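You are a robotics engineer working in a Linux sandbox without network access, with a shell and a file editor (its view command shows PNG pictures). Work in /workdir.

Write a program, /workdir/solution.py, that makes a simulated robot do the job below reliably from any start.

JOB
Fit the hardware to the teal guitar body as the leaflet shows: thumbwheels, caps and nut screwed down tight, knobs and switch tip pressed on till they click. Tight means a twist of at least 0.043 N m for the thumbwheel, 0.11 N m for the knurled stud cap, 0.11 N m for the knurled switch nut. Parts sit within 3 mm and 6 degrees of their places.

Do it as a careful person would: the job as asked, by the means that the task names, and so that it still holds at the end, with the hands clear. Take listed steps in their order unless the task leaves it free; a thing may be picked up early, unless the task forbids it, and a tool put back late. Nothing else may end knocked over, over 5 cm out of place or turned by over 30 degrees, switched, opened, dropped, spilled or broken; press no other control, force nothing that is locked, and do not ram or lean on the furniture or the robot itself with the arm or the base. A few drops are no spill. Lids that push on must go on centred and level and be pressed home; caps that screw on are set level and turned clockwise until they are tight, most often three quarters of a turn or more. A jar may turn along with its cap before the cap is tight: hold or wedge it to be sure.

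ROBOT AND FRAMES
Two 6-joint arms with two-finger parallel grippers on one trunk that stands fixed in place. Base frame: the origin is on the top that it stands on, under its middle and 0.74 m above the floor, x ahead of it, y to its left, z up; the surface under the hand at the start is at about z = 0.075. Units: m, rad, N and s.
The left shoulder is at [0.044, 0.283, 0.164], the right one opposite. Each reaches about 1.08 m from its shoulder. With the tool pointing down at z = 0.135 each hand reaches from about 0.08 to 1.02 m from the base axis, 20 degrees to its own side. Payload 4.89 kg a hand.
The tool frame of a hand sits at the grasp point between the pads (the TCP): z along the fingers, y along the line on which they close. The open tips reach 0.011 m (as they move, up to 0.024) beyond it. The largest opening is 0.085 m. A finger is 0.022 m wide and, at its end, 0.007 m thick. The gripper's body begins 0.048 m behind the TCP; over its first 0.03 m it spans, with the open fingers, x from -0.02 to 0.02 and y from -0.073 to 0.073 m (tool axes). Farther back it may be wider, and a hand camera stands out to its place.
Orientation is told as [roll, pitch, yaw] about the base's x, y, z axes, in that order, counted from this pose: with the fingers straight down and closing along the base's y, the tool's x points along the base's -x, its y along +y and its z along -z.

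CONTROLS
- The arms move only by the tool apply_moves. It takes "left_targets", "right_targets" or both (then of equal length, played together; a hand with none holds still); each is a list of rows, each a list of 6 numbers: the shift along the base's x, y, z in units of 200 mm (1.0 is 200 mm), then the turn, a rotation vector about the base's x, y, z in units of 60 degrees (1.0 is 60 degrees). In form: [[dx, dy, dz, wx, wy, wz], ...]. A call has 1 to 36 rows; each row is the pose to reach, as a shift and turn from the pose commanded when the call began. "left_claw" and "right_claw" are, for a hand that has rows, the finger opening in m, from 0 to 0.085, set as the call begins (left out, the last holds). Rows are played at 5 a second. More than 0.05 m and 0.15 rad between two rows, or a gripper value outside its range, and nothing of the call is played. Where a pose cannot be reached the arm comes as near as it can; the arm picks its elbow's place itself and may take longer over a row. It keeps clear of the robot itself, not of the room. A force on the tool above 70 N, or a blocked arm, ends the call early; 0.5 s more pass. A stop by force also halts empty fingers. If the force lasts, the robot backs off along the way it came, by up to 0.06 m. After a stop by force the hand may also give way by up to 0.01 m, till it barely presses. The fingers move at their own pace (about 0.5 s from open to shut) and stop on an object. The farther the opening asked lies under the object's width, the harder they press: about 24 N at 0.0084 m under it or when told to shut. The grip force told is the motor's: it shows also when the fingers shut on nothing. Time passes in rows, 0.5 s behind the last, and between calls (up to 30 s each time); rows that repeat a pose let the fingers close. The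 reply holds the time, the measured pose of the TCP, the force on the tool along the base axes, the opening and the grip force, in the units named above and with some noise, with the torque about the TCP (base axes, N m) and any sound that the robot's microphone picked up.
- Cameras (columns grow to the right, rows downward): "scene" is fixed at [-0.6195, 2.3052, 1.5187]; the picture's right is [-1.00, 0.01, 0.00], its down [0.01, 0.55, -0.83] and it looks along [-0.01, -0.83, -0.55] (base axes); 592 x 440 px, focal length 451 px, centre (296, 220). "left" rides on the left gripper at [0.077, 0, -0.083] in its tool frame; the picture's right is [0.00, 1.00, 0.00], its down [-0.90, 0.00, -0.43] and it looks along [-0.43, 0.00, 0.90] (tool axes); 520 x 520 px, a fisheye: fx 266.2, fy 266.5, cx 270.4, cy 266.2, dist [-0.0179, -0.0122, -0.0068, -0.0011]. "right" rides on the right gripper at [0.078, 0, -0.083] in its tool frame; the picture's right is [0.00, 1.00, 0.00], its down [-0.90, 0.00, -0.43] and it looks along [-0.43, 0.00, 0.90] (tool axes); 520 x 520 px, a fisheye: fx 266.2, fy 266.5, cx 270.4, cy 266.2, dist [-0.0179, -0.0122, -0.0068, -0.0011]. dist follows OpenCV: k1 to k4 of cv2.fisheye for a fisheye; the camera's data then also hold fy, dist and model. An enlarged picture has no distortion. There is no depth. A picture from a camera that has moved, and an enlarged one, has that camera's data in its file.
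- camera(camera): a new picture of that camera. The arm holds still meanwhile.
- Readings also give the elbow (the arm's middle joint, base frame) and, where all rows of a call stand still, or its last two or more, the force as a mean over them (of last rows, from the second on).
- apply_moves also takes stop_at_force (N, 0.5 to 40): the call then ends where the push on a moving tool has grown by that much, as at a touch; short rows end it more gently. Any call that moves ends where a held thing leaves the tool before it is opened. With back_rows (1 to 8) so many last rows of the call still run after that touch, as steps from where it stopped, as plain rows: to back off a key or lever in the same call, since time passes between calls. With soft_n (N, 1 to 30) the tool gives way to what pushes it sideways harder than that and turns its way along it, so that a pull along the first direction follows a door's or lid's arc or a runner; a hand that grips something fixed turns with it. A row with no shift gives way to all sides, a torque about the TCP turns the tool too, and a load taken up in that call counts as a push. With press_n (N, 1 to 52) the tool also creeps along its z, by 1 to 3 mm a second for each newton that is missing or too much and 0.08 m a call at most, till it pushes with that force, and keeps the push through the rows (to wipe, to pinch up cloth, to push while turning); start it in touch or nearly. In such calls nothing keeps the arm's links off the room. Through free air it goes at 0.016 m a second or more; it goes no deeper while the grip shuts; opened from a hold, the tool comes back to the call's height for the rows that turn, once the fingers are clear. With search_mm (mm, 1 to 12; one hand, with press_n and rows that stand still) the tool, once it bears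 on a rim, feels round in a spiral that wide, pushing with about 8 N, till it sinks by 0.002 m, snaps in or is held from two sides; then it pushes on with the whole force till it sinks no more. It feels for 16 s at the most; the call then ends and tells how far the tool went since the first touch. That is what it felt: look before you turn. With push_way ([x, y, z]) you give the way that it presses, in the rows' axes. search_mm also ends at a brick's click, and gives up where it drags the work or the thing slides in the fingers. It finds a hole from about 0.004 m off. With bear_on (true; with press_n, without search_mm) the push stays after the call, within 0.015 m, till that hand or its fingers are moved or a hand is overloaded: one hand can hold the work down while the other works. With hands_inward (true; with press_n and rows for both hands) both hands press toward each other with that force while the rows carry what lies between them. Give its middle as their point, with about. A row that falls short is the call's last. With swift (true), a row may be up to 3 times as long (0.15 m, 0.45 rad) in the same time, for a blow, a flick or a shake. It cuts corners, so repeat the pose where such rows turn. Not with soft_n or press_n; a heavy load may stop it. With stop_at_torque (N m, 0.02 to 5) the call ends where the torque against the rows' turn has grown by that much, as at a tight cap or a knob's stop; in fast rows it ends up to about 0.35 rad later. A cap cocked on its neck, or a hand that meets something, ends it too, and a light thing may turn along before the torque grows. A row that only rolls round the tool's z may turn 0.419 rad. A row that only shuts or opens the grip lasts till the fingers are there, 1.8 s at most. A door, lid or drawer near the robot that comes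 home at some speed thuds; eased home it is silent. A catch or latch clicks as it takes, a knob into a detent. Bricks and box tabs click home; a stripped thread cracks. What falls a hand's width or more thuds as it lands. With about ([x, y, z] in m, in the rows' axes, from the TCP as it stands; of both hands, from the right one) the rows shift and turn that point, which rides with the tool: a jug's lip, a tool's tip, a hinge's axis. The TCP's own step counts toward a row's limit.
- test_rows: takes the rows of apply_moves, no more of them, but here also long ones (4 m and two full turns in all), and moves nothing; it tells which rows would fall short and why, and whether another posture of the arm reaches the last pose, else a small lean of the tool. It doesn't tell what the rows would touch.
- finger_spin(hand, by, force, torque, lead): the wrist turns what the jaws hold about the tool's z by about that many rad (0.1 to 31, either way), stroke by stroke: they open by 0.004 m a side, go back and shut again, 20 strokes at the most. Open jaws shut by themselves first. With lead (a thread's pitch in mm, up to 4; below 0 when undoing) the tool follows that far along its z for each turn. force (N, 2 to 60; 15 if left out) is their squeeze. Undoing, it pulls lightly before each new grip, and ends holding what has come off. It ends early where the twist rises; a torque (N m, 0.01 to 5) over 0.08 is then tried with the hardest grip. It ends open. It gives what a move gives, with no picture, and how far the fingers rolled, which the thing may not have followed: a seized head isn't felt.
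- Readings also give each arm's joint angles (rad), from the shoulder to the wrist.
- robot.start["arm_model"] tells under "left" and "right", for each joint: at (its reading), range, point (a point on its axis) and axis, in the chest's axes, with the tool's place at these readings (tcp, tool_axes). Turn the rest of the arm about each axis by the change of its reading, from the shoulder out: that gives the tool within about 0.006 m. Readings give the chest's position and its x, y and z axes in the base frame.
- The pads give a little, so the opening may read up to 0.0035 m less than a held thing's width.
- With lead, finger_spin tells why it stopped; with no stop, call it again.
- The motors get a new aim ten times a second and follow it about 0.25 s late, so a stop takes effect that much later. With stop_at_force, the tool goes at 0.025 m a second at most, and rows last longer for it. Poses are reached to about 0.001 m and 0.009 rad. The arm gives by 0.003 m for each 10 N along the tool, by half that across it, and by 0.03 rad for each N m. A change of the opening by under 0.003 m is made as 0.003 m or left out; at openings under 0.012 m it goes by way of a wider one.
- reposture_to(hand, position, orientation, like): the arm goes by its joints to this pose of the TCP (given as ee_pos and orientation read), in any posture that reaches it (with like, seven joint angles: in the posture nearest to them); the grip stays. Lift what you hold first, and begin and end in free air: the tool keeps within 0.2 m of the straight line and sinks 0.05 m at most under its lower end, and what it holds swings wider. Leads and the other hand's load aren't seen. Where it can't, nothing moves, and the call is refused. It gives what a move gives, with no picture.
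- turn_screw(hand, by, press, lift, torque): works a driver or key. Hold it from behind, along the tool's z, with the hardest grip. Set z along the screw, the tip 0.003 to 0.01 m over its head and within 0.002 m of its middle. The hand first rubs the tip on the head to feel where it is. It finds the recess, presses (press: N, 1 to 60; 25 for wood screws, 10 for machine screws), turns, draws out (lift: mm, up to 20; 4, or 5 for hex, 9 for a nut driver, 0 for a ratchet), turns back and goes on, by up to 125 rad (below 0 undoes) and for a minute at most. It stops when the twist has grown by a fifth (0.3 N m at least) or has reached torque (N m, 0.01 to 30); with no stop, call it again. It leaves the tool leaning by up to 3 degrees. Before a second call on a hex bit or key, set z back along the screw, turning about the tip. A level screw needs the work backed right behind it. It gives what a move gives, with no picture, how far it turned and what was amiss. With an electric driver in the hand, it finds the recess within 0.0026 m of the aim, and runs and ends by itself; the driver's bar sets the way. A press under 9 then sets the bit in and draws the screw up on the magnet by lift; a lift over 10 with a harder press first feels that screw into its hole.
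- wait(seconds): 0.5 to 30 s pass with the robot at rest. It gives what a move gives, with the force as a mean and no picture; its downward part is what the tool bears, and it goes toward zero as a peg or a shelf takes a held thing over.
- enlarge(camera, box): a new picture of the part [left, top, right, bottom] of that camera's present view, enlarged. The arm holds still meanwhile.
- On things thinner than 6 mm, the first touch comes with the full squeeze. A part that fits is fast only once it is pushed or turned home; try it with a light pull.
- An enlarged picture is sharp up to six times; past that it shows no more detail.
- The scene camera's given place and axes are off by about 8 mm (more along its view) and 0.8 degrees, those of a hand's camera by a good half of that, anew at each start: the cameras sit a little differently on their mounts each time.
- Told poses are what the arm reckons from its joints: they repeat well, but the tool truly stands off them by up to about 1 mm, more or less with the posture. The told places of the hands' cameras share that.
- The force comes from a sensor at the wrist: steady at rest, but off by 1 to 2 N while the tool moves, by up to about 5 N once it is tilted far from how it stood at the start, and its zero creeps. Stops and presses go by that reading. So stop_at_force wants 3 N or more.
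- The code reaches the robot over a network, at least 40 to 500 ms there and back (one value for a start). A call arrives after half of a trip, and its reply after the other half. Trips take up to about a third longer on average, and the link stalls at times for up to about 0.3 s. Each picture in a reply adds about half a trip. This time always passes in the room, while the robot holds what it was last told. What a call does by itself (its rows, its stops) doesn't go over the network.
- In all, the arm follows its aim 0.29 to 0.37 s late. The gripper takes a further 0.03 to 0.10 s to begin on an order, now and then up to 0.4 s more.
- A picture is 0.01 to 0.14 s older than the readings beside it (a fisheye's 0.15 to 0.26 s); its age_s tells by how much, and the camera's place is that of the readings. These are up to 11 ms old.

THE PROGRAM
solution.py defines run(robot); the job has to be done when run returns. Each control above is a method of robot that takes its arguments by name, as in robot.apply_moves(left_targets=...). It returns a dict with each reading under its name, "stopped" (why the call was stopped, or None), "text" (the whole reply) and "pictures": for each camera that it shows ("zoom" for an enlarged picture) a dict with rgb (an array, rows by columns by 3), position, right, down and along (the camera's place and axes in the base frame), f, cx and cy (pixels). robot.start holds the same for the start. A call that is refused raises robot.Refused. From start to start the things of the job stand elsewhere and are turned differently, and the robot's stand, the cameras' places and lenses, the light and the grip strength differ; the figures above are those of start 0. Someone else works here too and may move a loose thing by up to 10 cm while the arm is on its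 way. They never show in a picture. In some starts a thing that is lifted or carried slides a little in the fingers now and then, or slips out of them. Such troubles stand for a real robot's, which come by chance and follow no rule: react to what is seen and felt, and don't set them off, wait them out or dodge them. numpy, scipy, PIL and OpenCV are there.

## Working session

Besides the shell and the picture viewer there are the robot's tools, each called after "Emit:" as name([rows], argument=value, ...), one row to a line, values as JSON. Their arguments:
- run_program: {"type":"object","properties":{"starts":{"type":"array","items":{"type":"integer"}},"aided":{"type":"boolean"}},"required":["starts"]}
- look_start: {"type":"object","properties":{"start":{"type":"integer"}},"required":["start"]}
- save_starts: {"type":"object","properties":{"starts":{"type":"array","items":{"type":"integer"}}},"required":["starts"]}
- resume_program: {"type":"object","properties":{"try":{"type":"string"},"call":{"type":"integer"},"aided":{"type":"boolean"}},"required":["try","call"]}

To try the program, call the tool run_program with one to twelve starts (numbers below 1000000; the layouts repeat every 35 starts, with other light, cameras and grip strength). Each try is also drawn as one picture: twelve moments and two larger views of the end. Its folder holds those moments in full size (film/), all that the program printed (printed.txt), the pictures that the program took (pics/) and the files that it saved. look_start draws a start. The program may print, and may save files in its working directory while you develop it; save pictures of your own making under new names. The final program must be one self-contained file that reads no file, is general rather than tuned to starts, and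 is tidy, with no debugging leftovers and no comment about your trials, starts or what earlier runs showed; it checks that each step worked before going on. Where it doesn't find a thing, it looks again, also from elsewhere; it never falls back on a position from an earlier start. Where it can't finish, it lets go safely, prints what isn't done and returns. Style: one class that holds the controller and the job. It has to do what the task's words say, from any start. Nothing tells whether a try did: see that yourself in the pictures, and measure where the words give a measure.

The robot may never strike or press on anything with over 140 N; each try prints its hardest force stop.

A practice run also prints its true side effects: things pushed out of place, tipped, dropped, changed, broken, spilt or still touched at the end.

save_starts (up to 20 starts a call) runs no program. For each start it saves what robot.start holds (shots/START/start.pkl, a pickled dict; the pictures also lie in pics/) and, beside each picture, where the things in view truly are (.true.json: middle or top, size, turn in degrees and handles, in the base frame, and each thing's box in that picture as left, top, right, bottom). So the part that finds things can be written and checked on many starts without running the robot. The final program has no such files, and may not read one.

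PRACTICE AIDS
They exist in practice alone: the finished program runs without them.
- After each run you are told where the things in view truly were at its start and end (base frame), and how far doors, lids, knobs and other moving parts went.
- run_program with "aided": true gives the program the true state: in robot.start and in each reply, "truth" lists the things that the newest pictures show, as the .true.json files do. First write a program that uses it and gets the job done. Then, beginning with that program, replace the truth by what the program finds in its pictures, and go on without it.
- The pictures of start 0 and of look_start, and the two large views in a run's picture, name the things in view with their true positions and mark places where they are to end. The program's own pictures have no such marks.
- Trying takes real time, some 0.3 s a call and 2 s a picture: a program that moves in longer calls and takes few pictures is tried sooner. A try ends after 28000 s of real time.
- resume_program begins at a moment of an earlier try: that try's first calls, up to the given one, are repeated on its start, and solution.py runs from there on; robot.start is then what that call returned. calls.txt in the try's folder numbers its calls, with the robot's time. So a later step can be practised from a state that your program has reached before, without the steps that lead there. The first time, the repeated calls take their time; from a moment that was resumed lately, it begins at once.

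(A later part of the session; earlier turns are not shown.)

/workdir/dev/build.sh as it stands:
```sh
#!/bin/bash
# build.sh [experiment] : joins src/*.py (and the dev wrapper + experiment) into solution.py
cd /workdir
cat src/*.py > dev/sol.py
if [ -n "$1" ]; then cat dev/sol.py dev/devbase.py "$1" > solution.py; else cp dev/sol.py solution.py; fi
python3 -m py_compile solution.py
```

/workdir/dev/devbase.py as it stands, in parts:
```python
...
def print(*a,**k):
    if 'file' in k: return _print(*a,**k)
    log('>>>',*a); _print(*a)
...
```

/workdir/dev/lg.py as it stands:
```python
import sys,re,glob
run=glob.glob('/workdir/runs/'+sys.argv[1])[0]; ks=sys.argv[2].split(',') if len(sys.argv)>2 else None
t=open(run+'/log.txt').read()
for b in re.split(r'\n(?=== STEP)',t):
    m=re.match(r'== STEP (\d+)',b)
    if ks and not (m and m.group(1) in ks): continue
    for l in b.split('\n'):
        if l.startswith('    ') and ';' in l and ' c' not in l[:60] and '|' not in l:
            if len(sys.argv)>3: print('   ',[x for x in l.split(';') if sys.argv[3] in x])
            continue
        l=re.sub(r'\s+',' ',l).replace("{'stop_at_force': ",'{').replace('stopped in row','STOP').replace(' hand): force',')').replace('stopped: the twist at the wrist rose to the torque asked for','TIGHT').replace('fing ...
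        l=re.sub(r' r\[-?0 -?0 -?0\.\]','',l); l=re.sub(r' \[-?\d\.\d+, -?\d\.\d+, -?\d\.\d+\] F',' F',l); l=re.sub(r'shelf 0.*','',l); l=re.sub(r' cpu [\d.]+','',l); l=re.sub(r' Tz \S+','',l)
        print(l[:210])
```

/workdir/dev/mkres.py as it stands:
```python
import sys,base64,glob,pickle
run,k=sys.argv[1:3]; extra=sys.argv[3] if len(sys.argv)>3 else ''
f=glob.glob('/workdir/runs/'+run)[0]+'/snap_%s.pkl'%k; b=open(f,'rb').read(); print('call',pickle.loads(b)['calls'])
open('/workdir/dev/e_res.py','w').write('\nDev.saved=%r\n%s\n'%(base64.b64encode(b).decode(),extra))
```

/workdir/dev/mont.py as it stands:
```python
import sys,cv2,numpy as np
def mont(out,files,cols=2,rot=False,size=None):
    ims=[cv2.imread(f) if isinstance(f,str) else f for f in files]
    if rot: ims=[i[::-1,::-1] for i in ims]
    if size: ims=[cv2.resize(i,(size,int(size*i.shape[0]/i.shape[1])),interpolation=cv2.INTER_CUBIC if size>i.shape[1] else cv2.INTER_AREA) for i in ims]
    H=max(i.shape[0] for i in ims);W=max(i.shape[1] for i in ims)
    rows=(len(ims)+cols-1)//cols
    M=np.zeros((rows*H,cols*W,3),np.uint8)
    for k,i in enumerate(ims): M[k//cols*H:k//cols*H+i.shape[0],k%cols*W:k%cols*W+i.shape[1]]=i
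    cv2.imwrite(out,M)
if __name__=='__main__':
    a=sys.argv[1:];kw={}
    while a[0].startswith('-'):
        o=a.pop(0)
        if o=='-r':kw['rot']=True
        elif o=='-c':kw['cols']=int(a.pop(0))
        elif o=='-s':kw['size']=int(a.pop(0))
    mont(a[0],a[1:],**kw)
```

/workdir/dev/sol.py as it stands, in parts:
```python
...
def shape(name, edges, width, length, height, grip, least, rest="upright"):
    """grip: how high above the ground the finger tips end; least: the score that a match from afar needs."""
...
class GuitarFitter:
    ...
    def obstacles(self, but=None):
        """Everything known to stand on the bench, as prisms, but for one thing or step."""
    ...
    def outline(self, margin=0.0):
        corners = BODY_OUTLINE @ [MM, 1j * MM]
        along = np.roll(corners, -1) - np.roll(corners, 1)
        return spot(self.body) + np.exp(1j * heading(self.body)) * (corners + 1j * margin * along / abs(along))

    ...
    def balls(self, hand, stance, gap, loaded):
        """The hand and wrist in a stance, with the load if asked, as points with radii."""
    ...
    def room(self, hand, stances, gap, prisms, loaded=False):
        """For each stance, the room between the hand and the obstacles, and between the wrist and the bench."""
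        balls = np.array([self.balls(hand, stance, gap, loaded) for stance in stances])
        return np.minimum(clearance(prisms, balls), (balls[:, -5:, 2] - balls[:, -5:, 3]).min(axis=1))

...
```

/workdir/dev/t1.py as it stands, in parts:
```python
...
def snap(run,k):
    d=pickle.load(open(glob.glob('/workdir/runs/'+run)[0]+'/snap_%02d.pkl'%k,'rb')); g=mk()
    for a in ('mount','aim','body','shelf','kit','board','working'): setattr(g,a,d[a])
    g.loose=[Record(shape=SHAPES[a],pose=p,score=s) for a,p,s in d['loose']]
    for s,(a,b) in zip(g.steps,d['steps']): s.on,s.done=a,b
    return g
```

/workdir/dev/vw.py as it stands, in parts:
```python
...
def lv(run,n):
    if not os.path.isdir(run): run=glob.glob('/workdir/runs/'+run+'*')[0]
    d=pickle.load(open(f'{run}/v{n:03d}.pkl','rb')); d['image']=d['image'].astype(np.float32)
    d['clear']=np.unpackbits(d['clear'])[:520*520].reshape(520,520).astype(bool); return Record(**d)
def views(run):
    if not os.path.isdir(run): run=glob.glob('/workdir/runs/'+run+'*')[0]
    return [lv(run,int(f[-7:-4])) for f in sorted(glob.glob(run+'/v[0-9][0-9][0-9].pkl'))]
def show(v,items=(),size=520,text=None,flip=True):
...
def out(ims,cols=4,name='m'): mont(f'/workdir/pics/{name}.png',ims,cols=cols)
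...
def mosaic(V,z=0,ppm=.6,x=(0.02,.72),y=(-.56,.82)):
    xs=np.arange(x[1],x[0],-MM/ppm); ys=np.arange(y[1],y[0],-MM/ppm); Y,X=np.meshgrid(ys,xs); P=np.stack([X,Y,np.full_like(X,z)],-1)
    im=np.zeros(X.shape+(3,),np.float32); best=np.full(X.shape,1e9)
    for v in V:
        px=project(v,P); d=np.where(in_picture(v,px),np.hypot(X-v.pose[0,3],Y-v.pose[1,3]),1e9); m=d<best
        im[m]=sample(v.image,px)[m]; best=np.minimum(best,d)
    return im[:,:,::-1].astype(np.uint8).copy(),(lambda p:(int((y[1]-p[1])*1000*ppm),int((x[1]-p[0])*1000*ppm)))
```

```bash
cd /workdir; python3 dev/lg.py 023_start5 2 tailpiece | head -60; cd dev; python3 - <<'E'
from vw import *
V=[v for v in views('023_start5') if v.tag=='peer']
out([show(v,size=400) for v in V],cols=3)
E
```

```text
== STEP 2 tailpiece call 379 t1012
 go left [83.3 230.9 29.4] y-1.15 t0.30 gap 30 room 30.0 tests 2 
 sight v37 tailpiece upright True [80.7 235.7 0.] r[0 0 25.2] d [-0.4 -0.1] q ['0.98']
 {5} goal [83. 230.8 29.4] c390 t1061 [83.4 229.7 28.8] F [0.6, 0.9, -0.1] gap 29.2 g0 | 
 shut goal [83. 230.8 29.4] c391 t1063 [83.4 229.7 28.8] F [0.5, 1.1, 0.1] gap 0.0 g34 | 
 peer left () v40
stock v40 
    [' tailpiece [-10 275   0] 0.70']
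>>> Trying again: the fingers did not get round the tailpiece.
 go left [-1.8 252.3 29.2] y-1.22 t0.60 gap 30 room 14.6 tests 6 ["left hand would fall short: row 8, 9, 10 (row 8: the arm would meet the robot's body; short by 0.008 m and 0.0 rad; no clear posture reaches th
 sight v41 tailpiece upright True [-9.9 276.3 0.] r[0 0 20.6] d [0.4 0.5] q ['0.96']
 {5} goal [-1.2 252.9 29.2] c418 t1111 [-1. 252.5 29.1] F [0.8, 1.1, 0.5] gap 29.6 g0 | 
 shut goal [-1.2 252.9 29.2] c419 t1112 [-1. 252.5 29.1] F [0.5, 1.1, 0.8] gap 18.0 g45 | 
 held v42 [4.3 -0.2 38.4] d [-0.1 -0.1 -0.1] r[0 0 -0.3] q0.79
 {14} goal [-1.2 252.9 45.2] c421 t1115 [-1.5 251.9 44.2] F [0.7, 0.7, -1.1] gap 18.0 g45 | 
 put_down
 go left [470.9 439.3 29.2] y0.88 t0.60 gap 25 room 13.7 tests 1 
 {3.5} goal [470.9 439.3 27.2] c427 t1131 [471. 438.4 30.1] F [0.5, 1.3, -0.2] gap 18.0 g45 | STOP 17 (left)
 go left [455. 419.6 27.2] y0.88 t0.00 gap 30 room 30.0 tests 1 
 sight v43 tailpiece upright True [455.1 418.4 0.] r[0 0 141.1] d [0.1 -1.1] q ['0.93']
 {5} goal [455.1 418.4 27.2] c436 t1146 [454.9 417.8 27.1] F [0.8, -0.1, 0.7] gap 29.2 g0 | 
 shut goal [455.1 418.4 27.2] c437 t1148 [454.9 417.8 27.2] F [0.9, -0.4, 0.9] gap 18.0 g45 | 
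 held v44 [-0.9 -0.2 27.] d [-0.3 -0.2 0.2] r[-0.1 0 0.1] q0.93
 {14} goal [455.1 418.4 43.2] c439 t1150 [455.2 418. 43.3] F [0.8, 0.3, -1.4] gap 18.0 g45 | 
 go left [398.3 114.7 71.4] y0.00 t0.00 gap 25 room 7.7 tests 1 
 held v45 [-1. -0.1 27.] d [0.1 -0.1 0.] r[-0.2 0 -0.1] q0.88
 site v46 [399.1 115. 42.] r[0 0 -89.9] d [-0.1 0.4] coarse [-0.1 0.4] q0.90
 {4} goal [398.2 115.2 69.4] c447 t1166 [398.6 114.7 71.1] F [0.1, -0.7, 0.3] gap 18.0 g45 | STOP 26 (left)
 held v47 [-1. -0.1 27.] d [0.1 -0.1 0.] r[-0.2 0 -0.1] q0.82
 go left [399.1 115. 83.5] y0.00 t0.00 gap 25 room 19.8 tests 1 
 shut goal [399.1 115. 105.7] c454 t1176 [399.5 115. 105.6] F [0.7, 0.3, -0.7] gap 0.0 g34 | 
 {4} goal [399.1 115. 79.] c455 t1183 [399.4 114.7 82.3] F [0.7, 0.0, -0.2] gap 0.0 g34 | STOP 31 (left)
 gauge tailpiece 4N foot 1.0
 peer left (0,) v48
 peer left (0.12,) v49
 peer right (0,) v50
 peer right (0.12,) v51
>>> Not done: saddle bridge, stud cap, stud cap, silver pickup, black pickup, pickup ring, pickup ring, switch plate, switch nut, switch tip, gold knob, gold knob, black knob, black knob.
```

View /workdir/pics/m.png

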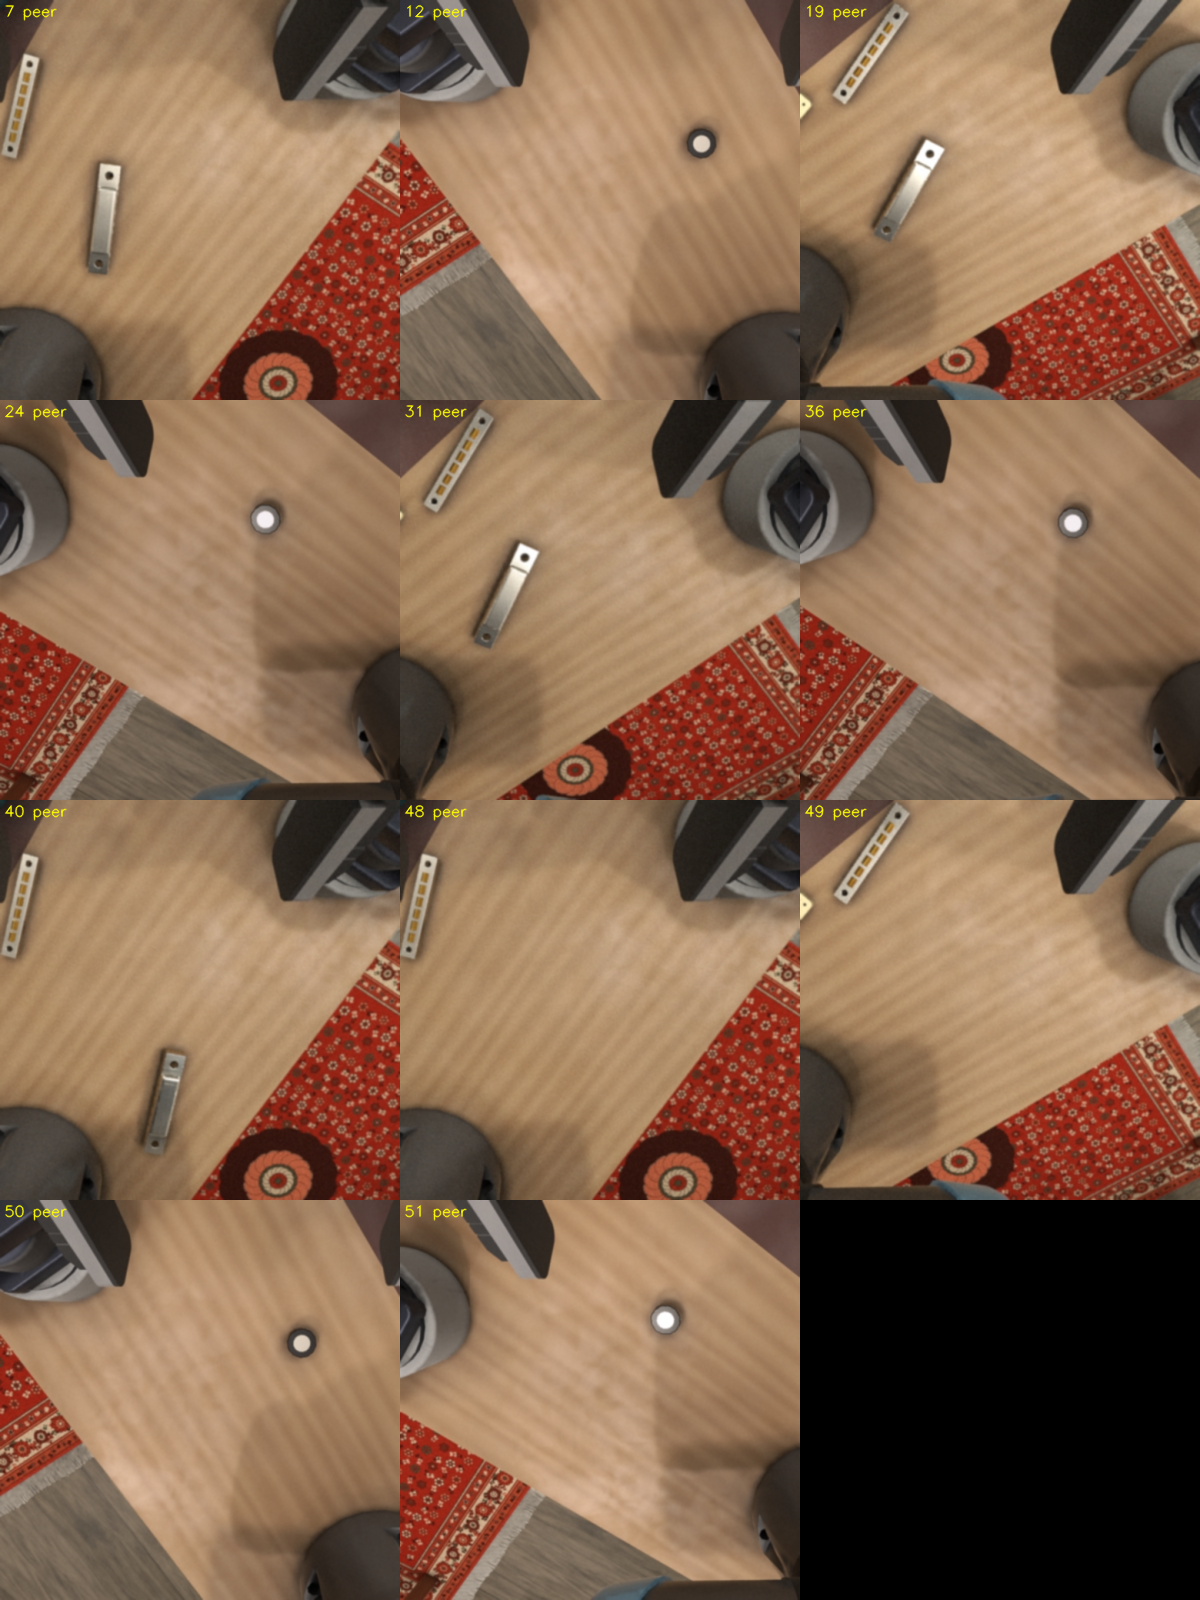

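```bash
cd /workdir && dev/build.sh dev/none.py
```

```text
(no output)
```

Emit:
run_program(starts=[6,9,10,11])

```text
start 6: the program ran to its end; ended at 2450 s after 867 calls; force stops 0; side effects: none; picture: runs/024_start6/film.png
truly, at the start (base frame, m): black pickup middle [0.425, 0.354, 0.013], turned -117.0 degrees; pickup ring middle [0.417, 0.269, 0.004], turned -91.0 degrees; silver pickup middle [0.257, 0.404, 0.013], turned -103.0 degrees; pickup ring middle [0.319, 0.297, 0.004], turned -171.0 degrees; saddle bridge middle [0.199, 0.178, 0.007], turned -145.0 degrees; tailpiece middle [0.145, 0.05, 0.008], turned 120.0 degrees; round switch plate middle [0.484, -0.298, 0.018], turned -88.0 degrees; thumbwheel middle [0.544, -0.296, 0.02], turned -88.0 degrees; knurled stud cap middle [0.31, -0.254, 0.006], turned -37.0 degrees; thumbwheel middle [0.545, -0.356, 0.02], turned -88.0 degrees; knurled stud cap middle [0.284, -0.337, 0.006], turned -35.0 degrees; knurled switch nut middle [0.486, -0.358, 0.02], turned -88.0 degrees; switch tip middle [0.38, -0.281, 0.005], turned 35.0 degrees; gold control knob middle [0.21, -0.102, 0.008], turned 179.0 degrees; gold control knob middle [0.351, -0.365, 0.008], turned 34.0 degrees; black control knob middle [0.146, -0.168, 0.008], turned -20.0 degrees
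truly, at the end (base frame, m): black pickup middle [0.399, -0.081, 0.043], turned -89.0 degrees; pickup ring middle [0.397, 0.013, 0.046], turned -89.0 degrees; silver pickup middle [0.397, 0.013, 0.043], turned -89.0 degrees; pickup ring middle [0.399, -0.081, 0.046], turned -89.0 degrees; saddle bridge middle [0.396, 0.064, 0.058], turned -89.0 degrees; tailpiece middle [0.395, 0.114, 0.052], turned -89.0 degrees; round switch plate middle [0.482, -0.14, 0.043], turned -69.0 degrees; thumbwheel middle [0.359, 0.063, 0.049], turned -40.0 degrees; knurled stud cap middle [0.436, 0.115, 0.061], turned -8.0 degrees; thumbwheel middle [0.433, 0.064, 0.049], turned -47.0 degrees; knurled stud cap middle [0.354, 0.113, 0.061], turned 17.0 degrees; knurled switch nut middle [0.482, -0.141, 0.047], turned -60.0 degrees; switch tip middle [0.482, -0.141, 0.063], turned -136.0 degrees; gold control knob middle [0.278, 0.073, 0.053], turned 128.0 degrees; gold control knob middle [0.307, 0.026, 0.053], turned 92.0 degrees; black control knob middle [0.299, 0.122, 0.053], turned -3.0 degrees
Trying again: the gold knob does not go onto its site.
Trying again: the gold knob has to be taken anew.
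All parts are fitted.

start 9: the program ran to its end; ended at 2572 s after 1016 calls; force stops 0; side effects: none; picture: runs/024_start9/film.png
truly, at the start (base frame, m): black pickup middle [0.364, 0.478, 0.013], turned -83.0 degrees; pickup ring middle [0.229, 0.321, 0.004], turned -59.0 degrees; silver pickup middle [0.573, 0.348, 0.013], turned 64.0 degrees; pickup ring middle [0.383, 0.374, 0.004], turned -79.0 degrees; saddle bridge middle [0.409, 0.296, 0.007], turned 78.0 degrees; round switch plate middle [0.505, -0.283, 0.018], turned -82.0 degrees; thumbwheel middle [0.565, -0.274, 0.02], turned -82.0 degrees; knurled stud cap middle [0.377, -0.266, 0.006], turned -178.0 degrees; thumbwheel middle [0.573, -0.334, 0.02], turned -82.0 degrees; knurled switch nut middle [0.514, -0.342, 0.02], turned -82.0 degrees; switch tip middle [0.429, -0.188, 0.005], turned 111.0 degrees; black control knob middle [0.166, -0.132, 0.008], turned 16.0 degrees; black control knob middle [0.263, -0.349, 0.008], turned -147.0 degrees; guard rail middle [0.589, -0.46, 0.074], turned 0.0 degrees; guard rail middle [0.541, -0.46, 0.074], turned 0.0 degrees; peg board middle [0.539, -0.308, 0.011], turned -82.0 degrees
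truly, at the end (base frame, m): black pickup middle [0.448, -0.029, 0.043], turned -90.0 degrees; pickup ring middle [0.449, -0.029, 0.046], turned -90.0 degrees; silver pickup middle [0.447, 0.065, 0.043], turned 90.0 degrees; pickup ring middle [0.447, 0.065, 0.046], turned -90.0 degrees; saddle bridge middle [0.447, 0.114, 0.058], turned 90.0 degrees; tailpiece middle [0.446, 0.164, 0.052], turned 90.0 degrees; round switch plate middle [0.531, -0.091, 0.043], turned 83.0 degrees; thumbwheel middle [0.41, 0.114, 0.049], turned -36.0 degrees; knurled stud cap middle [0.406, 0.164, 0.061], turned -146.0 degrees; thumbwheel middle [0.484, 0.115, 0.049], turned -1.0 degrees; knurled stud cap middle [0.488, 0.165, 0.061], turned 178.0 degrees; knurled switch nut middle [0.53, -0.091, 0.047], turned 23.0 degrees; switch tip middle [0.383, -0.253, 0.005], turned 20.0 degrees; gold control knob middle [0.113, -0.215, 0.008], turned -14.0 degrees; gold control knob middle [0.172, -0.311, 0.008], turned -12.0 degrees; black control knob middle [0.166, -0.132, 0.008], turned 16.0 degrees
Trying again: the fingers did not get round the pickup ring.
Trying again: the fingers did not get round the switch tip.
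Trying again: the fingers did not get round the switch tip.
Trying again: the fingers did not get round the switch tip.
Trying again: the switch tip is not where it was seen.
Trying again: there is no way to take the switch tip.
Trying again: the switch tip is not where it was seen.
Trying again: the switch tip is not where it was seen.
Trying again: the switch tip is not where it was seen.
Trying again: there is no way to take the switch tip.
Trying again: the switch tip is not where it was seen.
Trying again: the switch tip is not where it was seen.
Trying again: the switch tip is not where it was seen.
Stopping: the switch tip could not be fitted.
Not done: switch tip, gold knob, gold knob, black knob, black knob.

start 10: the program ran to its end; ended at 2581 s after 935 calls; force stops 0; side effects: none; picture: runs/024_start10/film.png
truly, at the start (base frame, m): pickup ring middle [0.172, 0.057, 0.004], turned 179.0 degrees; silver pickup middle [0.53, 0.336, 0.013], turned -96.0 degrees; pickup ring middle [0.312, 0.284, 0.004], turned 86.0 degrees; saddle bridge middle [0.16, 0.33, 0.007], turned -13.0 degrees; tailpiece middle [0.457, 0.443, 0.008], turned 101.0 degrees; round switch plate middle [0.477, -0.316, 0.018], turned -92.0 degrees; thumbwheel middle [0.537, -0.318, 0.02], turned -92.0 degrees; knurled stud cap middle [0.213, -0.06, 0.006], turned 0.0 degrees; thumbwheel middle [0.535, -0.377, 0.02], turned -92.0 degrees; knurled stud cap middle [0.239, -0.302, 0.006], turned 44.0 degrees; knurled switch nut middle [0.475, -0.376, 0.02], turned -92.0 degrees; switch tip middle [0.194, -0.256, 0.005], turned -4.0 degrees; gold control knob middle [0.162, -0.135, 0.008], turned -165.0 degrees; gold control knob middle [0.1, -0.114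, 0.008], turned -161.0 degrees; black control knob middle [0.401, -0.292, 0.008], turned -86.0 degrees; black control knob middle [0.293, -0.267, 0.008], turned 17.0 degrees
truly, at the end (base frame, m): black pickup middle [0.398, -0.079, 0.043], turned 90.0 degrees; pickup ring middle [0.398, 0.016, 0.046], turned -89.0 degrees; silver pickup middle [0.397, 0.015, 0.043], turned -89.0 degrees; pickup ring middle [0.399, -0.079, 0.046], turned 90.0 degrees; saddle bridge middle [0.397, 0.064, 0.058], turned 90.0 degrees; tailpiece middle [0.396, 0.115, 0.052], turned 90.0 degrees; round switch plate middle [0.481, -0.14, 0.043], turned -74.0 degrees; thumbwheel middle [0.434, 0.065, 0.049], turned -47.0 degrees; knurled stud cap middle [0.438, 0.115, 0.061], turned -26.0 degrees; thumbwheel middle [0.36, 0.065, 0.049], turned -10.0 degrees; knurled stud cap middle [0.356, 0.115, 0.061], turned 79.0 degrees; knurled switch nut middle [0.481, -0.14, 0.047], turned -38.0 degrees; switch tip middle [0.481, -0.14, 0.063], turned 144.0 degrees; gold control knob middle [0.279, 0.076, 0.053], turned -143.0 degrees; gold control knob middle [0.307, 0.028, 0.053], turned -171.0 degrees; black control knob middle [0.328, 0.171, 0.053], turned -31.0 degrees
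Trying again: the tailpiece does not go onto its site.
Trying again: the tailpiece has to be taken anew.
Trying again: the tailpiece slipped out of the fingers.
All parts are fitted.

start 11: the program ran to its end; ended at 2288 s after 872 calls; force stops 0; side effects: none; picture: runs/024_start11/film.png
truly, at the start (base frame, m): black pickup middle [0.491, 0.356, 0.013], turned 80.0 degrees; pickup ring middle [0.369, 0.537, 0.004], turned 130.0 degrees; silver pickup middle [0.472, 0.502, 0.013], turned 143.0 degrees; pickup ring middle [0.364, 0.417, 0.004], turned -55.0 degrees; saddle bridge middle [0.207, 0.409, 0.007], turned -97.0 degrees; tailpiece middle [0.272, 0.53, 0.008], turned -169.0 degrees; round switch plate middle [0.482, -0.161, 0.018], turned -90.0 degrees; thumbwheel middle [0.542, -0.16, 0.02], turned -90.0 degrees; knurled stud cap middle [0.117, 0.086, 0.006], turned 98.0 degrees; thumbwheel middle [0.542, -0.22, 0.02], turned -90.0 degrees; knurled stud cap middle [0.141, -0.268, 0.006], turned 84.0 degrees; knurled switch nut middle [0.482, -0.221, 0.02], turned -90.0 degrees; switch tip middle [0.404, -0.148, 0.005], turned 111.0 degrees; gold control knob middle [0.313, -0.235, 0.008], turned -69.0 degrees; gold control knob middle [0.274, -0.186, 0.008], turned -122.0 degrees; black control knob middle [0.116, -0.123, 0.008], turned -4.0 degrees
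truly, at the end (base frame, m): black pickup middle [0.393, 0.025, 0.043], turned 91.0 degrees; pickup ring middle [0.394, 0.025, 0.046], turned 91.0 degrees; silver pickup middle [0.393, 0.119, 0.043], turned 90.0 degrees; pickup ring middle [0.393, 0.119, 0.046], turned -90.0 degrees; saddle bridge middle [0.392, 0.17, 0.058], turned -90.0 degrees; tailpiece middle [0.391, 0.219, 0.052], turned 90.0 degrees; round switch plate middle [0.476, -0.036, 0.043], turned 34.0 degrees; thumbwheel middle [0.429, 0.169, 0.049], turned -41.0 degrees; knurled stud cap middle [0.351, 0.219, 0.061], turned 128.0 degrees; thumbwheel middle [0.355, 0.169, 0.049], turned -35.0 degrees; knurled stud cap middle [0.433, 0.219, 0.061], turned 83.0 degrees; knurled switch nut middle [0.476, -0.036, 0.047], turned -64.0 degrees; switch tip middle [0.476, -0.036, 0.063], turned 129.0 degrees; gold control knob middle [0.303, 0.133, 0.053], turned -51.0 degrees; gold control knob middle [0.274, 0.18, 0.053], turned -91.0 degrees; black control knob middle [0.296, 0.229, 0.053], turned 1.0 degrees
All parts are fitted.
```

```bash
cd /workdir; python3 dev/lg.py 024_start9 12 tip | head -120
```

```text
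== STEP 12 switch tip call 632 t1894
 go right [429.4 -189.2 24.9] y-1.22 t0.00 gap 22 room 14.9 tests 1 
 sight v103 switch tip lying True [428.6 -188.2 0.] r[0 0 20.7] d [-0.9 1.] q ['0.80', '1.00', '0.73']
 {5} goal [428.6 -188.2 24.9] c639 t1906 [428.4 -188.4 25.1] F [-0.3, -0.5, -0.1] gap 21.6 g0 | 
 shut goal [428.6 -188.2 24.9] c640 t1908 [428.4 -188.4 25.1] F [-0.1, -0.3, 0.1] gap 10.1 g28 | 
 held v104 [0.2 0.2 25.1] d [-0.1 0 0.] r[0 0 1.6] q0.88
 {14} goal [428.6 -188.2 40.9] c642 t1910 [428.5 -188.3 40.6] F [-0.6, -0.1, -0.8] gap 10.1 g28 | 
 put_down
 go right [372.9 -237.8 22.3] y1.96 t1.05 gap 17 room 12.0 tests 1 
 {3.5} goal [379.9 -255.1 23.1] c648 t1927 [380.3 -255.1 24.8] F [-0.4, 0.2, -0.3] gap 10.1 g27 | STOP 19 (right)
 go right [372.9 -237.8 22.3] y1.96 t1.05 gap 22 room 12.0 tests 1 
 sight v105 switch tip lying True [383.3 -253. 0.] r[0 0 20.5] d [3.3 1.9] q ['0.71', '0.99', '0.65']
 go right [376.9 -235.7 22.3] y1.93 t1.05 gap 22 room 7.9 tests 1 
 sight v106 switch tip lying True [383.1 -253. 0.] r[0 0 20.5] d [-0.3 0.] q ['0.81', '1.00', '0.67']
 {5} goal [376.6 -235.7 22.3] c662 t1950 [377.2 -235.6 27.9] F [0.0, -4.3, 3.1] gap 22.0 g0 | STOP 8 (right)
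stock v108 
    [' switch tip/lying [ 383 -253    0] 0.77']
>>> Trying again: the fingers did not get round the switch tip.
 go right [377.4 -236.4 22.3] y1.92 t1.05 gap 22 room 7.8 tests 1 
 sight v109 switch tip lying True [383.3 -252.9 0.] r[0 0 20.5] d [-0.4 0.9] q ['0.75', '1.00', '0.63']
 {5} goal [376.8 -235.6 22.3] c680 t1981 [377.3 -235.2 28.] F [1.1, -3.3, 1.8] gap 22.0 g0 | STOP 8 (right)
stock v111 
    [' switch tip/lying [ 383 -254    0] 0.65']
>>> Trying again: the fingers did not get round the switch tip.
 go right [377.5 -236.6 22.3] y1.92 t1.05 gap 17 room 7.8 tests 1 
 sight v112 switch tip lying True [383.2 -253.2 0.] r[0 0 20.5] d [-0.7 0.8] q ['0.78', '1.00', '0.71']
 {5} goal [376.7 -235.8 22.3] c698 t2012 [377.2 -235.7 27.8] F [0.8, -3.7, 1.5] gap 16.7 g0 | STOP 8 (right)
stock v114 
    []
>>> Trying again: the fingers did not get round the switch tip.
 peer left (0.011904582715567723,) v121
 peer right (0.011904582715567723,) v126
body True [447.3 64.7 42.7] r[0 0.1 -89.6] q0.75
stock v126 
    [' switch tip [ -50 -110    0] 0.74']
 go right [-48.9 -113.2 29.6] y-0.94 t0.15 gap 22 room 19.1 tests 1 
 sight v127 switch tip upright False [-50.6 -110.7 0.] d [0 0.] q ['0.19', '0.45', '0.20']
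 go right NONE tests 0 
 go right NONE tests 0 
 peer right () v128
stock v128 
    [' switch tip/lying [-49 -89   0] 0.70']
>>> Trying again: the switch tip is not where it was seen.
 go right NONE tests 0 
 go right NONE tests 0 
 go left NONE tests 1 
 go left NONE tests 0 
>>> Trying again: there is no way to take the switch tip.
 go right [-53.3 -89.9 27.3] y-0.00 t-0.45 gap 22 room 17.5 tests 1 
 sight v129 switch tip lying False [-49. -89.9 0.] r[0 0 90.] d [0 0.] q ['0.11', '0.23', '0.18']
 go right NONE tests 0 
 go right NONE tests 0 
 go right NONE tests 0 
 peer right () NONE
stock v129 
    []
>>> Trying again: the switch tip is not where it was seen.
 peer left (0.01887757148135762,) v136
 peer right (0.01887757148135762,) v141
body True [447.3 64.5 42.9] r[0 0 -89.6] q0.74
stock v141 
    [' switch tip/lying [-49 106   0] 0.71']
 go left [-52.9 106.2 27.1] y-3.14 t0.30 gap 22 room 17.8 tests 3 ["left hand would fall short: row 13, 14, 15, 16, 17, 18, 19, 20, 21, 22, 23, 24, 25, 26, 27, 28, 29, 30, 31, 32 (row 13: the arm would meet the
 sight v142 switch tip lying True [-55.3 112.2 0.] r[0 0 171.7] d [-5.9 6.] q ['0.76', '0.80', '0.70']
 go left [-55.3 112.2 24.9] y-1.72 t0.00 gap 22 room 28.1 tests 1 
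 sight v143 switch tip lying False [-55.3 112.2 0.] r[0 0 171.7] d [0 0.] q ['0.45', '0.45', '0.44']
 peer left () v146
body True [447.8 64.3 42.2] r[0.1 0 -89.6] q0.71
stock v146 
    [' switch tip [-52  86   0] 0.70']
>>> Trying again: the switch tip is not where it was seen.
 go left [-51.1 89.4 29.6] y1.26 t0.15 gap 22 room 6.6 tests 1 
 sight v147 switch tip upright False [-52. 86.5 0.] d [0 0.] q ['0.34', '0.31', '0.26']
 go left NONE tests 0 
 go left NONE tests 0 
 peer left () v148
body False [-56.9 118.7 42.2] r[0 0 89.4] q0.44
stock v148 
    [' switch tip/lying [-49  67   0] 0.64']
>>> Trying again: the switch tip is not where it was seen.
 go left NONE tests 0 
 go left NONE tests 0 
 go right NONE tests 1 
 go right NONE tests 0 
>>> Trying again: there is no way to take the switch tip.
 go left NONE tests 2 ["left hand would fall short: row 6, 7, 8, 9, 10, 11, 12, 13, 14, 15, 16, 17, 18, 19, 20, 21 (row 6: the arm would meet the robot's body; short by 0.012 m and 0.017 rad; another posture of
 go left [-61.9 67.2 25.9] y-3.14 t0.75 gap 17 room 9.0 tests 2 ["left hand would fall short: row 7, 8, 9, 10, 11, 12, 13, 14, 15, 16, 17, 18, 19, 20 (row 7: the arm would meet the robot's body; short by 0.02 m
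 sight v149 switch tip lying False [-49.6 67.2 0.] r[0 0 90.] d [0 0.] q ['0.09', '0.27', '0.08']
 go left NONE tests 0 
 go left NONE tests 0 
 go left NONE tests 0 
 peer left () NONE
body False [-44.6 60.3 -0.] r[0 0 90.] q0.08
stock v149 
    []
>>> Trying again: the switch tip is not where it was seen.
 peer left (-0.009927533623101517,) v156
 peer right (-0.009927533623101517,) v161
body True [447.5 64.4 42.6] r[0.1 -0.1 -89.7] q0.75
stock v161 
    [' switch tip/lying [ -50 -127    0] 0.65']
 go right [-43.7 -127.3 26.9] y0.00 t0.60 gap 22 room 13.8 tests 1 
 sight v162 switch tip flipped True [-57.5 -122.6 0.] r[0 0 90.] d [-7.4 4.7] q ['0.70', '0.71', '0.70']
 go right [-36.5 -122.6 22.3] y-0.00 t1.05 gap 22 room 9.1 tests 1 
 sight v163 switch tip lying True [-51.7 -119.5 0.] r[0 0 89.8] d [5.8 3.1] q ['0.88', '0.93', '0.76']
 go right [-48.2 -119.5 27.1] y-0.00 t0.30 gap 22 room 6.1 tests 1 
 sight v164 switch tip lying False [-51.7 -119.5 0.] r[0 0 89.8] d [0 0.] q ['0.25', '0.50', '0.18']
 go right NONE tests 0 
 go right NONE tests 0 
 go right NONE tests 0 
 peer right () NONE
stock v164 
    []
>>> Trying again: the switch tip is not where it was seen.
 peer left (-0.0033492205704623683,) v171
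 peer right (-0.0033492205704623683,) v176
body True [447.6 64.4 42.5] r[0.1 0 -89.7] q0.74
stock v176 
    [' switch tip/flipped [-58 225   0] 0.63']
 go left [-79.5 225.9 22.3] y-3.14 t1.05 gap 22 room 30.0 tests 2 
```

```bash
cd /workdir && python3 dev/lg.py 024_start10 2 tail | head -70; python3 dev/lg.py 024_start6 13,14 gold | head -60
```

```text
== STEP 2 tailpiece call 226 t782
 go left [457.8 443.4 27.2] y0.17 t0.00 gap 30 room 30.0 tests 2 
 sight v39 tailpiece upright True [457.6 443.7 0.] r[0 0 101.1] d [-0.2 0.3] q ['0.99']
 {5} goal [457.6 443.7 27.2] c237 t801 [457.5 443.6 27.6] F [0.6, 0.6, 0.2] gap 29.6 g0 | 
 shut goal [457.6 443.7 27.2] c238 t803 [457.5 443.6 27.6] F [0.7, 0.5, 0.1] gap 18.1 g24 | 
 held v40 [-0.9 -0.1 27.6] d [-0.3 -0.8 -0.] r[0 0 0.2] q0.92
 {14} goal [457.6 443.7 43.2] c240 t806 [457.4 443.5 43.2] F [0.3, 0.6, -1.7] gap 18.1 g24 | 
 go left [397.9 115.2 71.9] y-0.01 t0.00 gap 25 room 8.2 tests 1 
 held v41 [-0.6 0 27.6] d [0.1 0.4 0.] r[-0.6 0 -0.2] q0.89
 site v42 [399. 115.8 42.] r[0 0 -89.9] d [0.2 0.7] coarse [0.2 0.7] q0.92
 {4} goal [398.1 115.9 69.9] c248 t821 [398.4 115.9 74.] F [0.2, 0.6, 0.5] gap 18.1 g24 | STOP 25 (left)
 {'press_n': 7, 'search_mm': 3, 'push_way': [0, 0, -1]} goal [398.1 115.9 74.] c249 t826 [400.7 115.2 73.5] F [0.5, -0.4, 0.5] gap 18.1 g24 | the left tool went since the first touch: [0.0022, -0.0006, -0.0001]
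>>> Trying again: the tailpiece does not go onto its site.
 go left [398.1 115.9 71.9] y-0.00 t0.00 gap 25 room 8.2 tests 1 
 held v43 [0.3 0.1 27.6] d [0.2 1.2 0.] r[0.2 0 -0.5] q0.91
 put_down
 go left [404.2 420.2 27.6] y0.72 t0.00 gap 25 room 30.0 tests 1 
 {3.5} goal [404.2 420.2 25.6] c259 t845 [404. 420.2 29.4] F [0.5, 0.8, 0.1] gap 18.1 g24 | STOP 16 (left)
>>> Trying again: the tailpiece has to be taken anew.
 go left [405. 420.8 27.2] y0.72 t0.00 gap 30 room 30.0 tests 1 
 sight v44 tailpiece upright True [404.7 420.6 0.] r[0 0 130.5] d [-0.3 -0.1] q ['0.93']
 {5} goal [404.7 420.6 27.2] c268 t859 [404.4 421.1 27.2] F [0.7, 0.6, 0.0] gap 29.6 g0 | 
 shut goal [404.7 420.6 27.2] c269 t860 [404.4 421. 27.2] F [0.0, 0.3, 0.2] gap 18.1 g24 | 
 held v45 [-0.2 0.2 27.1] d [0.7 -0.1 0.1] r[-0.1 0 -0.1] q0.93
 LOST c271 t863 [404.2 421. 43.3] F [0.4, 0.6, -0.6] gap 0.0 g19 | STOP 7 (left hand): the held thing left the tool; the commanded pose is now the measured one
stock v47 
    ['    tailpiece [406 418   0] 0.90']
 {14} goal [404.7 420.6 43.2] c280 t874 [429.6 421.7 290.5] F [0.9, 0.6, -0.7] gap 84.7 g0 | 
>>> Trying again: the tailpiece slipped out of the fingers.
 go left [406. 418.5 27.2] y0.66 t0.00 gap 30 room 30.0 tests 1 
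 sight v48 tailpiece upright True [407.1 419.1 0.] r[0 0 128.5] d [1.2 0.6] q ['0.94']
 {5} goal [407.1 419.1 27.2] c288 t893 [406.7 419.4 27.1] F [0.1, 0.7, -0.2] gap 29.3 g0 | 
 shut goal [407.1 419.1 27.2] c289 t895 [406.7 419.4 27.1] F [0.3, 0.5, -0.2] gap 18.1 g24 | 
 held v49 [-0.2 -0.1 27.] d [0.3 0 0.1] q0.92
 {14} goal [407.1 419.1 43.2] c291 t898 [406.6 419.4 42.7] F [0.4, 0.7, -1.2] gap 18.1 g24 | 
 go left [398.9 115.9 71.4] y0.00 t0.00 gap 25 room 7.6 tests 1 
 held v50 [0.3 -0.1 27.] d [0 0.4 0.] r[-0.5 0 -0.2] q0.86
 site v51 [399.5 115.8 42.] r[0 0 -89.9] d [0.5 0.1] coarse [0.5 0.1] q0.92
 {4} goal [399.3 116. 69.3] c299 t913 [399.4 116.3 71.3] F [0.3, 0.2, 0.0] gap 18.1 g24 | STOP 25 (left)
 held v52 [0.2 -0.1 27.] d [0 0.4 -0.] r[-0.8 0 -0.1] q0.81
 go left [399.5 115.8 83.5] y0.00 t0.00 gap 25 room 19.8 tests 1 
 shut goal [399.5 115.8 105.7] c306 t923 [398.9 116.2 105.4] F [0.0, 0.6, -0.4] gap 0.0 g19 | 
 {4} goal [399.5 115.8 79.] c307 t930 [399. 116.2 82.9] F [0.6, 0.2, 0.0] gap 0.0 g14 | STOP 31 (left)
 gauge tailpiece 4N foot 1.6
== STEP 13 gold knob call 667 t2033
 go right [349.7 -364.9 27.7] y-0.31 t0.00 gap 37 room 9.7 tests 1 
 sight v108 gold knob upright True [350.6 -365.5 0.] d [0.9 -0.6] q ['0.96']
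 {5} goal [350.6 -365.5 27.7] c674 t2045 [351.1 -365.4 27.6] F [-0.8, 1.3, 0.0] gap 36.7 g0 | 
 shut goal [350.6 -365.5 27.7] c675 t2047 [351.1 -365.4 27.6] F [-0.6, 1.0, -0.1] gap 24.9 g25 | 
 held v109 [0.4 0 27.6] d [-0.2 0.1 -0.] q0.77
 {14} goal [350.6 -365.5 43.7] c677 t2049 [350.7 -365.4 43.9] F [-0.4, 0.7, -1.1] gap 24.9 g25 | 
 go right [308.4 28.7 74.5] y0.80 t-0.00 gap 32 room 11.2 tests 1 
 held v110 [0.4 0 27.7] d [0 0 -0.] q0.82
 site v111 [308.7 28.5 42.] r[0 0 -89.9] d [0.5 0.1] coarse [0.5 0.1] q0.78
 {4} goal [309. 28.8 72.5] c685 t2064 [309.2 28.4 74.] F [-1.0, 1.2, -0.1] gap 24.9 g25 | STOP 16 (right)
 {'press_n': 28, 'search_mm': 3, 'push_way': [0, 0, -1]} goal [309. 28.8 74.] c686 t2072 [309.9 28.5 66.4] F [0.6, 1.7, -4.4] gap 24.1 g24 | the right tool went since the first touch: [0.0006, -0.0003, -0.0075]
 go right [308.7 28.5 86.5] y0.80 t0.00 gap 32 room 12.1 tests 1 
 shut goal [308.7 28.5 100.5] c692 t2082 [308.9 28.6 102.5] F [-0.2, 1.0, 0.5] gap 0.0 g18 | 
 {4} goal [308.7 28.5 80.7] c693 t2088 [308.9 28.7 85.3] F [-0.8, -0.1, 0.7] gap 0.0 g16 | STOP 25 (right)
 gauge gold knob 4N foot 3.0c
== STEP 14 gold knob call 694 t2090
 go right [208.6 -102. 27.7] y0.63 t0.00 gap 37 room 27.6 tests 1 
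 sight v112 gold knob upright True [210.1 -102. 0.] d [1.5 0.1] q ['0.95']
 {5} goal [210.1 -102. 27.7] c701 t2101 [209.9 -101.9 27.1] F [0.3, 0.5, 0.9] gap 36.7 g0 | 
 shut goal [210.1 -102. 27.7] c702 t2103 [209.9 -101.9 27.2] F [0.4, 0.6, 1.2] gap 24.9 g25 | 
 held v113 [-0.3 0.1 27.2] d [-0.3 0.3 -0.] q0.82
 {14} goal [210.1 -102. 43.7] c704 t2106 [209.7 -101.9 43.8] F [-0.5, 0.7, -0.6] gap 24.9 g25 | 
 go right [280.4 76.1 74.] y0.91 t-0.00 gap 32 room 10.8 tests 1 
 held v114 [-0.3 0.1 27.2] d [0 0 -0.] q0.83
 site v115 [280.8 75.3 42.] r[0 0 -89.9] d [0.2 -1.2] coarse [0.2 -1.2] q0.76
 {4} goal [280.7 74.9 72.1] c712 t2120 [280.8 75.1 73.7] F [-0.3, 0.6, 0.7] gap 24.9 g25 | STOP 18 (right)
 {'press_n': 28, 'search_mm': 3, 'push_way': [0, 0, -1]} goal [280.7 74.9 73.7] c713 t2127 [281.4 74.8 71.4] F [-1.1, 0.7, -0.8] gap 24.1 g25 | the right tool went since the first touch: [0.0005, -0.0006, -0.00
 held v116 [-2.8 0 27.2] d [0.1 2.4 0.] q0.72
>>> Trying again: the gold knob does not go onto its site.
 go right [280.7 74.9 74.1] y0.90 t-0.00 gap 32 room 10.8 tests 1 
 held v117 [-2.7 0.1 27.2] d [0 2.4 0.] q0.73
 put_down
 go right [429.8 268.3 27.3] y0.63 t-0.00 gap 32 room 16.5 tests 1 
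 {3.5} goal [429.8 268.3 25.3] c724 t2147 [430 268.5 25.7] F [-1.6, 0.2, -0.3] gap 24.1 g25 | 
>>> Trying again: the gold knob has to be taken anew.
 go left [430 268.6 27.7] y0.00 t0.00 gap 37 room 10.8 tests 2 
 sight v118 gold knob upright True [429.4 269.3 0.] r[0 0 -54.] d [-0.6 0.7] q ['0.89']
 {5} goal [429.4 269.3 27.7] c737 t2173 [430 268.8 27.1] F [-0.7, 0.6, -0.7] gap 36.7 g0 | 
 shut goal [429.4 269.3 27.7] c738 t2175 [430 268.8 27.2] F [-1.0, 0.3, -0.4] gap 24.9 g25 | 
 held v119 [0.6 0 27.2] d [0.6 0.1 -0.] q0.80
 {14} goal [429.4 269.3 43.7] c740 t2177 [430 268.7 42.9] F [-0.6, -0.2, -1.1] gap 24.9 g25 | 
 go left [281.3 75. 74.1] y-0.67 t0.00 gap 32 room 10.9 tests 1 
 held v120 [0.6 0 27.3] d [0 0 -0.] q0.80
 site v121 [280.7 75.1 42.] r[0 0 -89.9] d [-0.1 -0.2] coarse [-0.1 -0.2] q0.83
 {4} goal [281.2 74.7 72.1] c748 t2190 [281.8 74.4 82.4] F [-1.0, 0.2, -0.3] gap 24.9 g24 | STOP 7 (left)
 {'press_n': 28, 'search_mm': 3, 'push_way': [0, 0, -1]} goal [281.2 74.7 82.4] c749 t2199 [281.1 73.5 66.2] F [-1.8, 0.4, 0.8] gap 24.1 g25 | the left tool went since the first touch: [-0.0007, -0.0009, -0.007
 go left [280.7 75.1 86.5] y-0.67 t0.00 gap 32 room 12.1 tests 1 
 shut goal [280.7 75.1 100.5] c755 t2208 [280.2 75. 100.3] F [-0.3, 0.8, 0.0] gap 0.0 g18 | 
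 {4} goal [280.7 75.1 80.7] c756 t2214 [280.5 75.1 85.] F [-1.6, -0.2, 0.2] gap 0.0 g15 | STOP 22 (left)
 gauge gold knob 4N foot 2.7c
```

```bash
cd /workdir/dev && grep -n "c662\|c680\|c698" ../runs/024_start9/log.txt | cut -c1-220; python3 - <<'E'
from t1 import *
g=snap('024_start9',12)
V=[lv('024_start9',n) for n in (107,108,110,111)]
im,px=mosaic(V,z=0.042,ppm=2.2,x=(0.25,.6),y=(-.36,0.0))
o=g.outline()
for a in o: cv2.circle(im,px((a.real,a.imag)),3,(0,0,255),-1)
st=np.array([.3772,-.2356,.0279,1.93,1.05])
B=g.balls('right',st,.022,False)
for b in B:
    if b[2]-b[3]<.055: cv2.circle(im,px(b[:2]),max(2,int(b[3]*2200)),(0,255,0) if b[2]>.047 else (255,0,255),1)
cv2.imwrite('/workdir/pics/m.png',np.hstack([im,cv2.resize(show(lv('024_start9',106)),(im.shape[0],)*2)]))
print(g.room('right',[st],.022,g.obstacles()))
E
```

```text
335:    {'stop_at_force': 5} goal [ 376.6 -235.7   22.3] c662 t1950 [ 377.2 -235.6   27.9] [-0.012, 1.051, 1.913] F [0.0, -4.3, 3.1] Tz 0.18 gap 22.0 g0 | stopped in row 8 (right hand): force
341:    {'stop_at_force': 5} goal [ 376.8 -235.6   22.3] c680 t1981 [ 377.3 -235.2   28. ] [-0.002, 1.049, 1.927] F [1.1, -3.3, 1.8] Tz 0.01 gap 22.0 g0 | stopped in row 8 (right hand): force
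347:    {'stop_at_force': 5} goal [ 376.7 -235.8   22.3] c698 t2012 [ 377.2 -235.7   27.8] [-0.009, 1.051, 1.921] F [0.8, -3.7, 1.5] Tz 0.05 gap 16.7 g0 | stopped in row 8 (right hand): force
[0.01]
```

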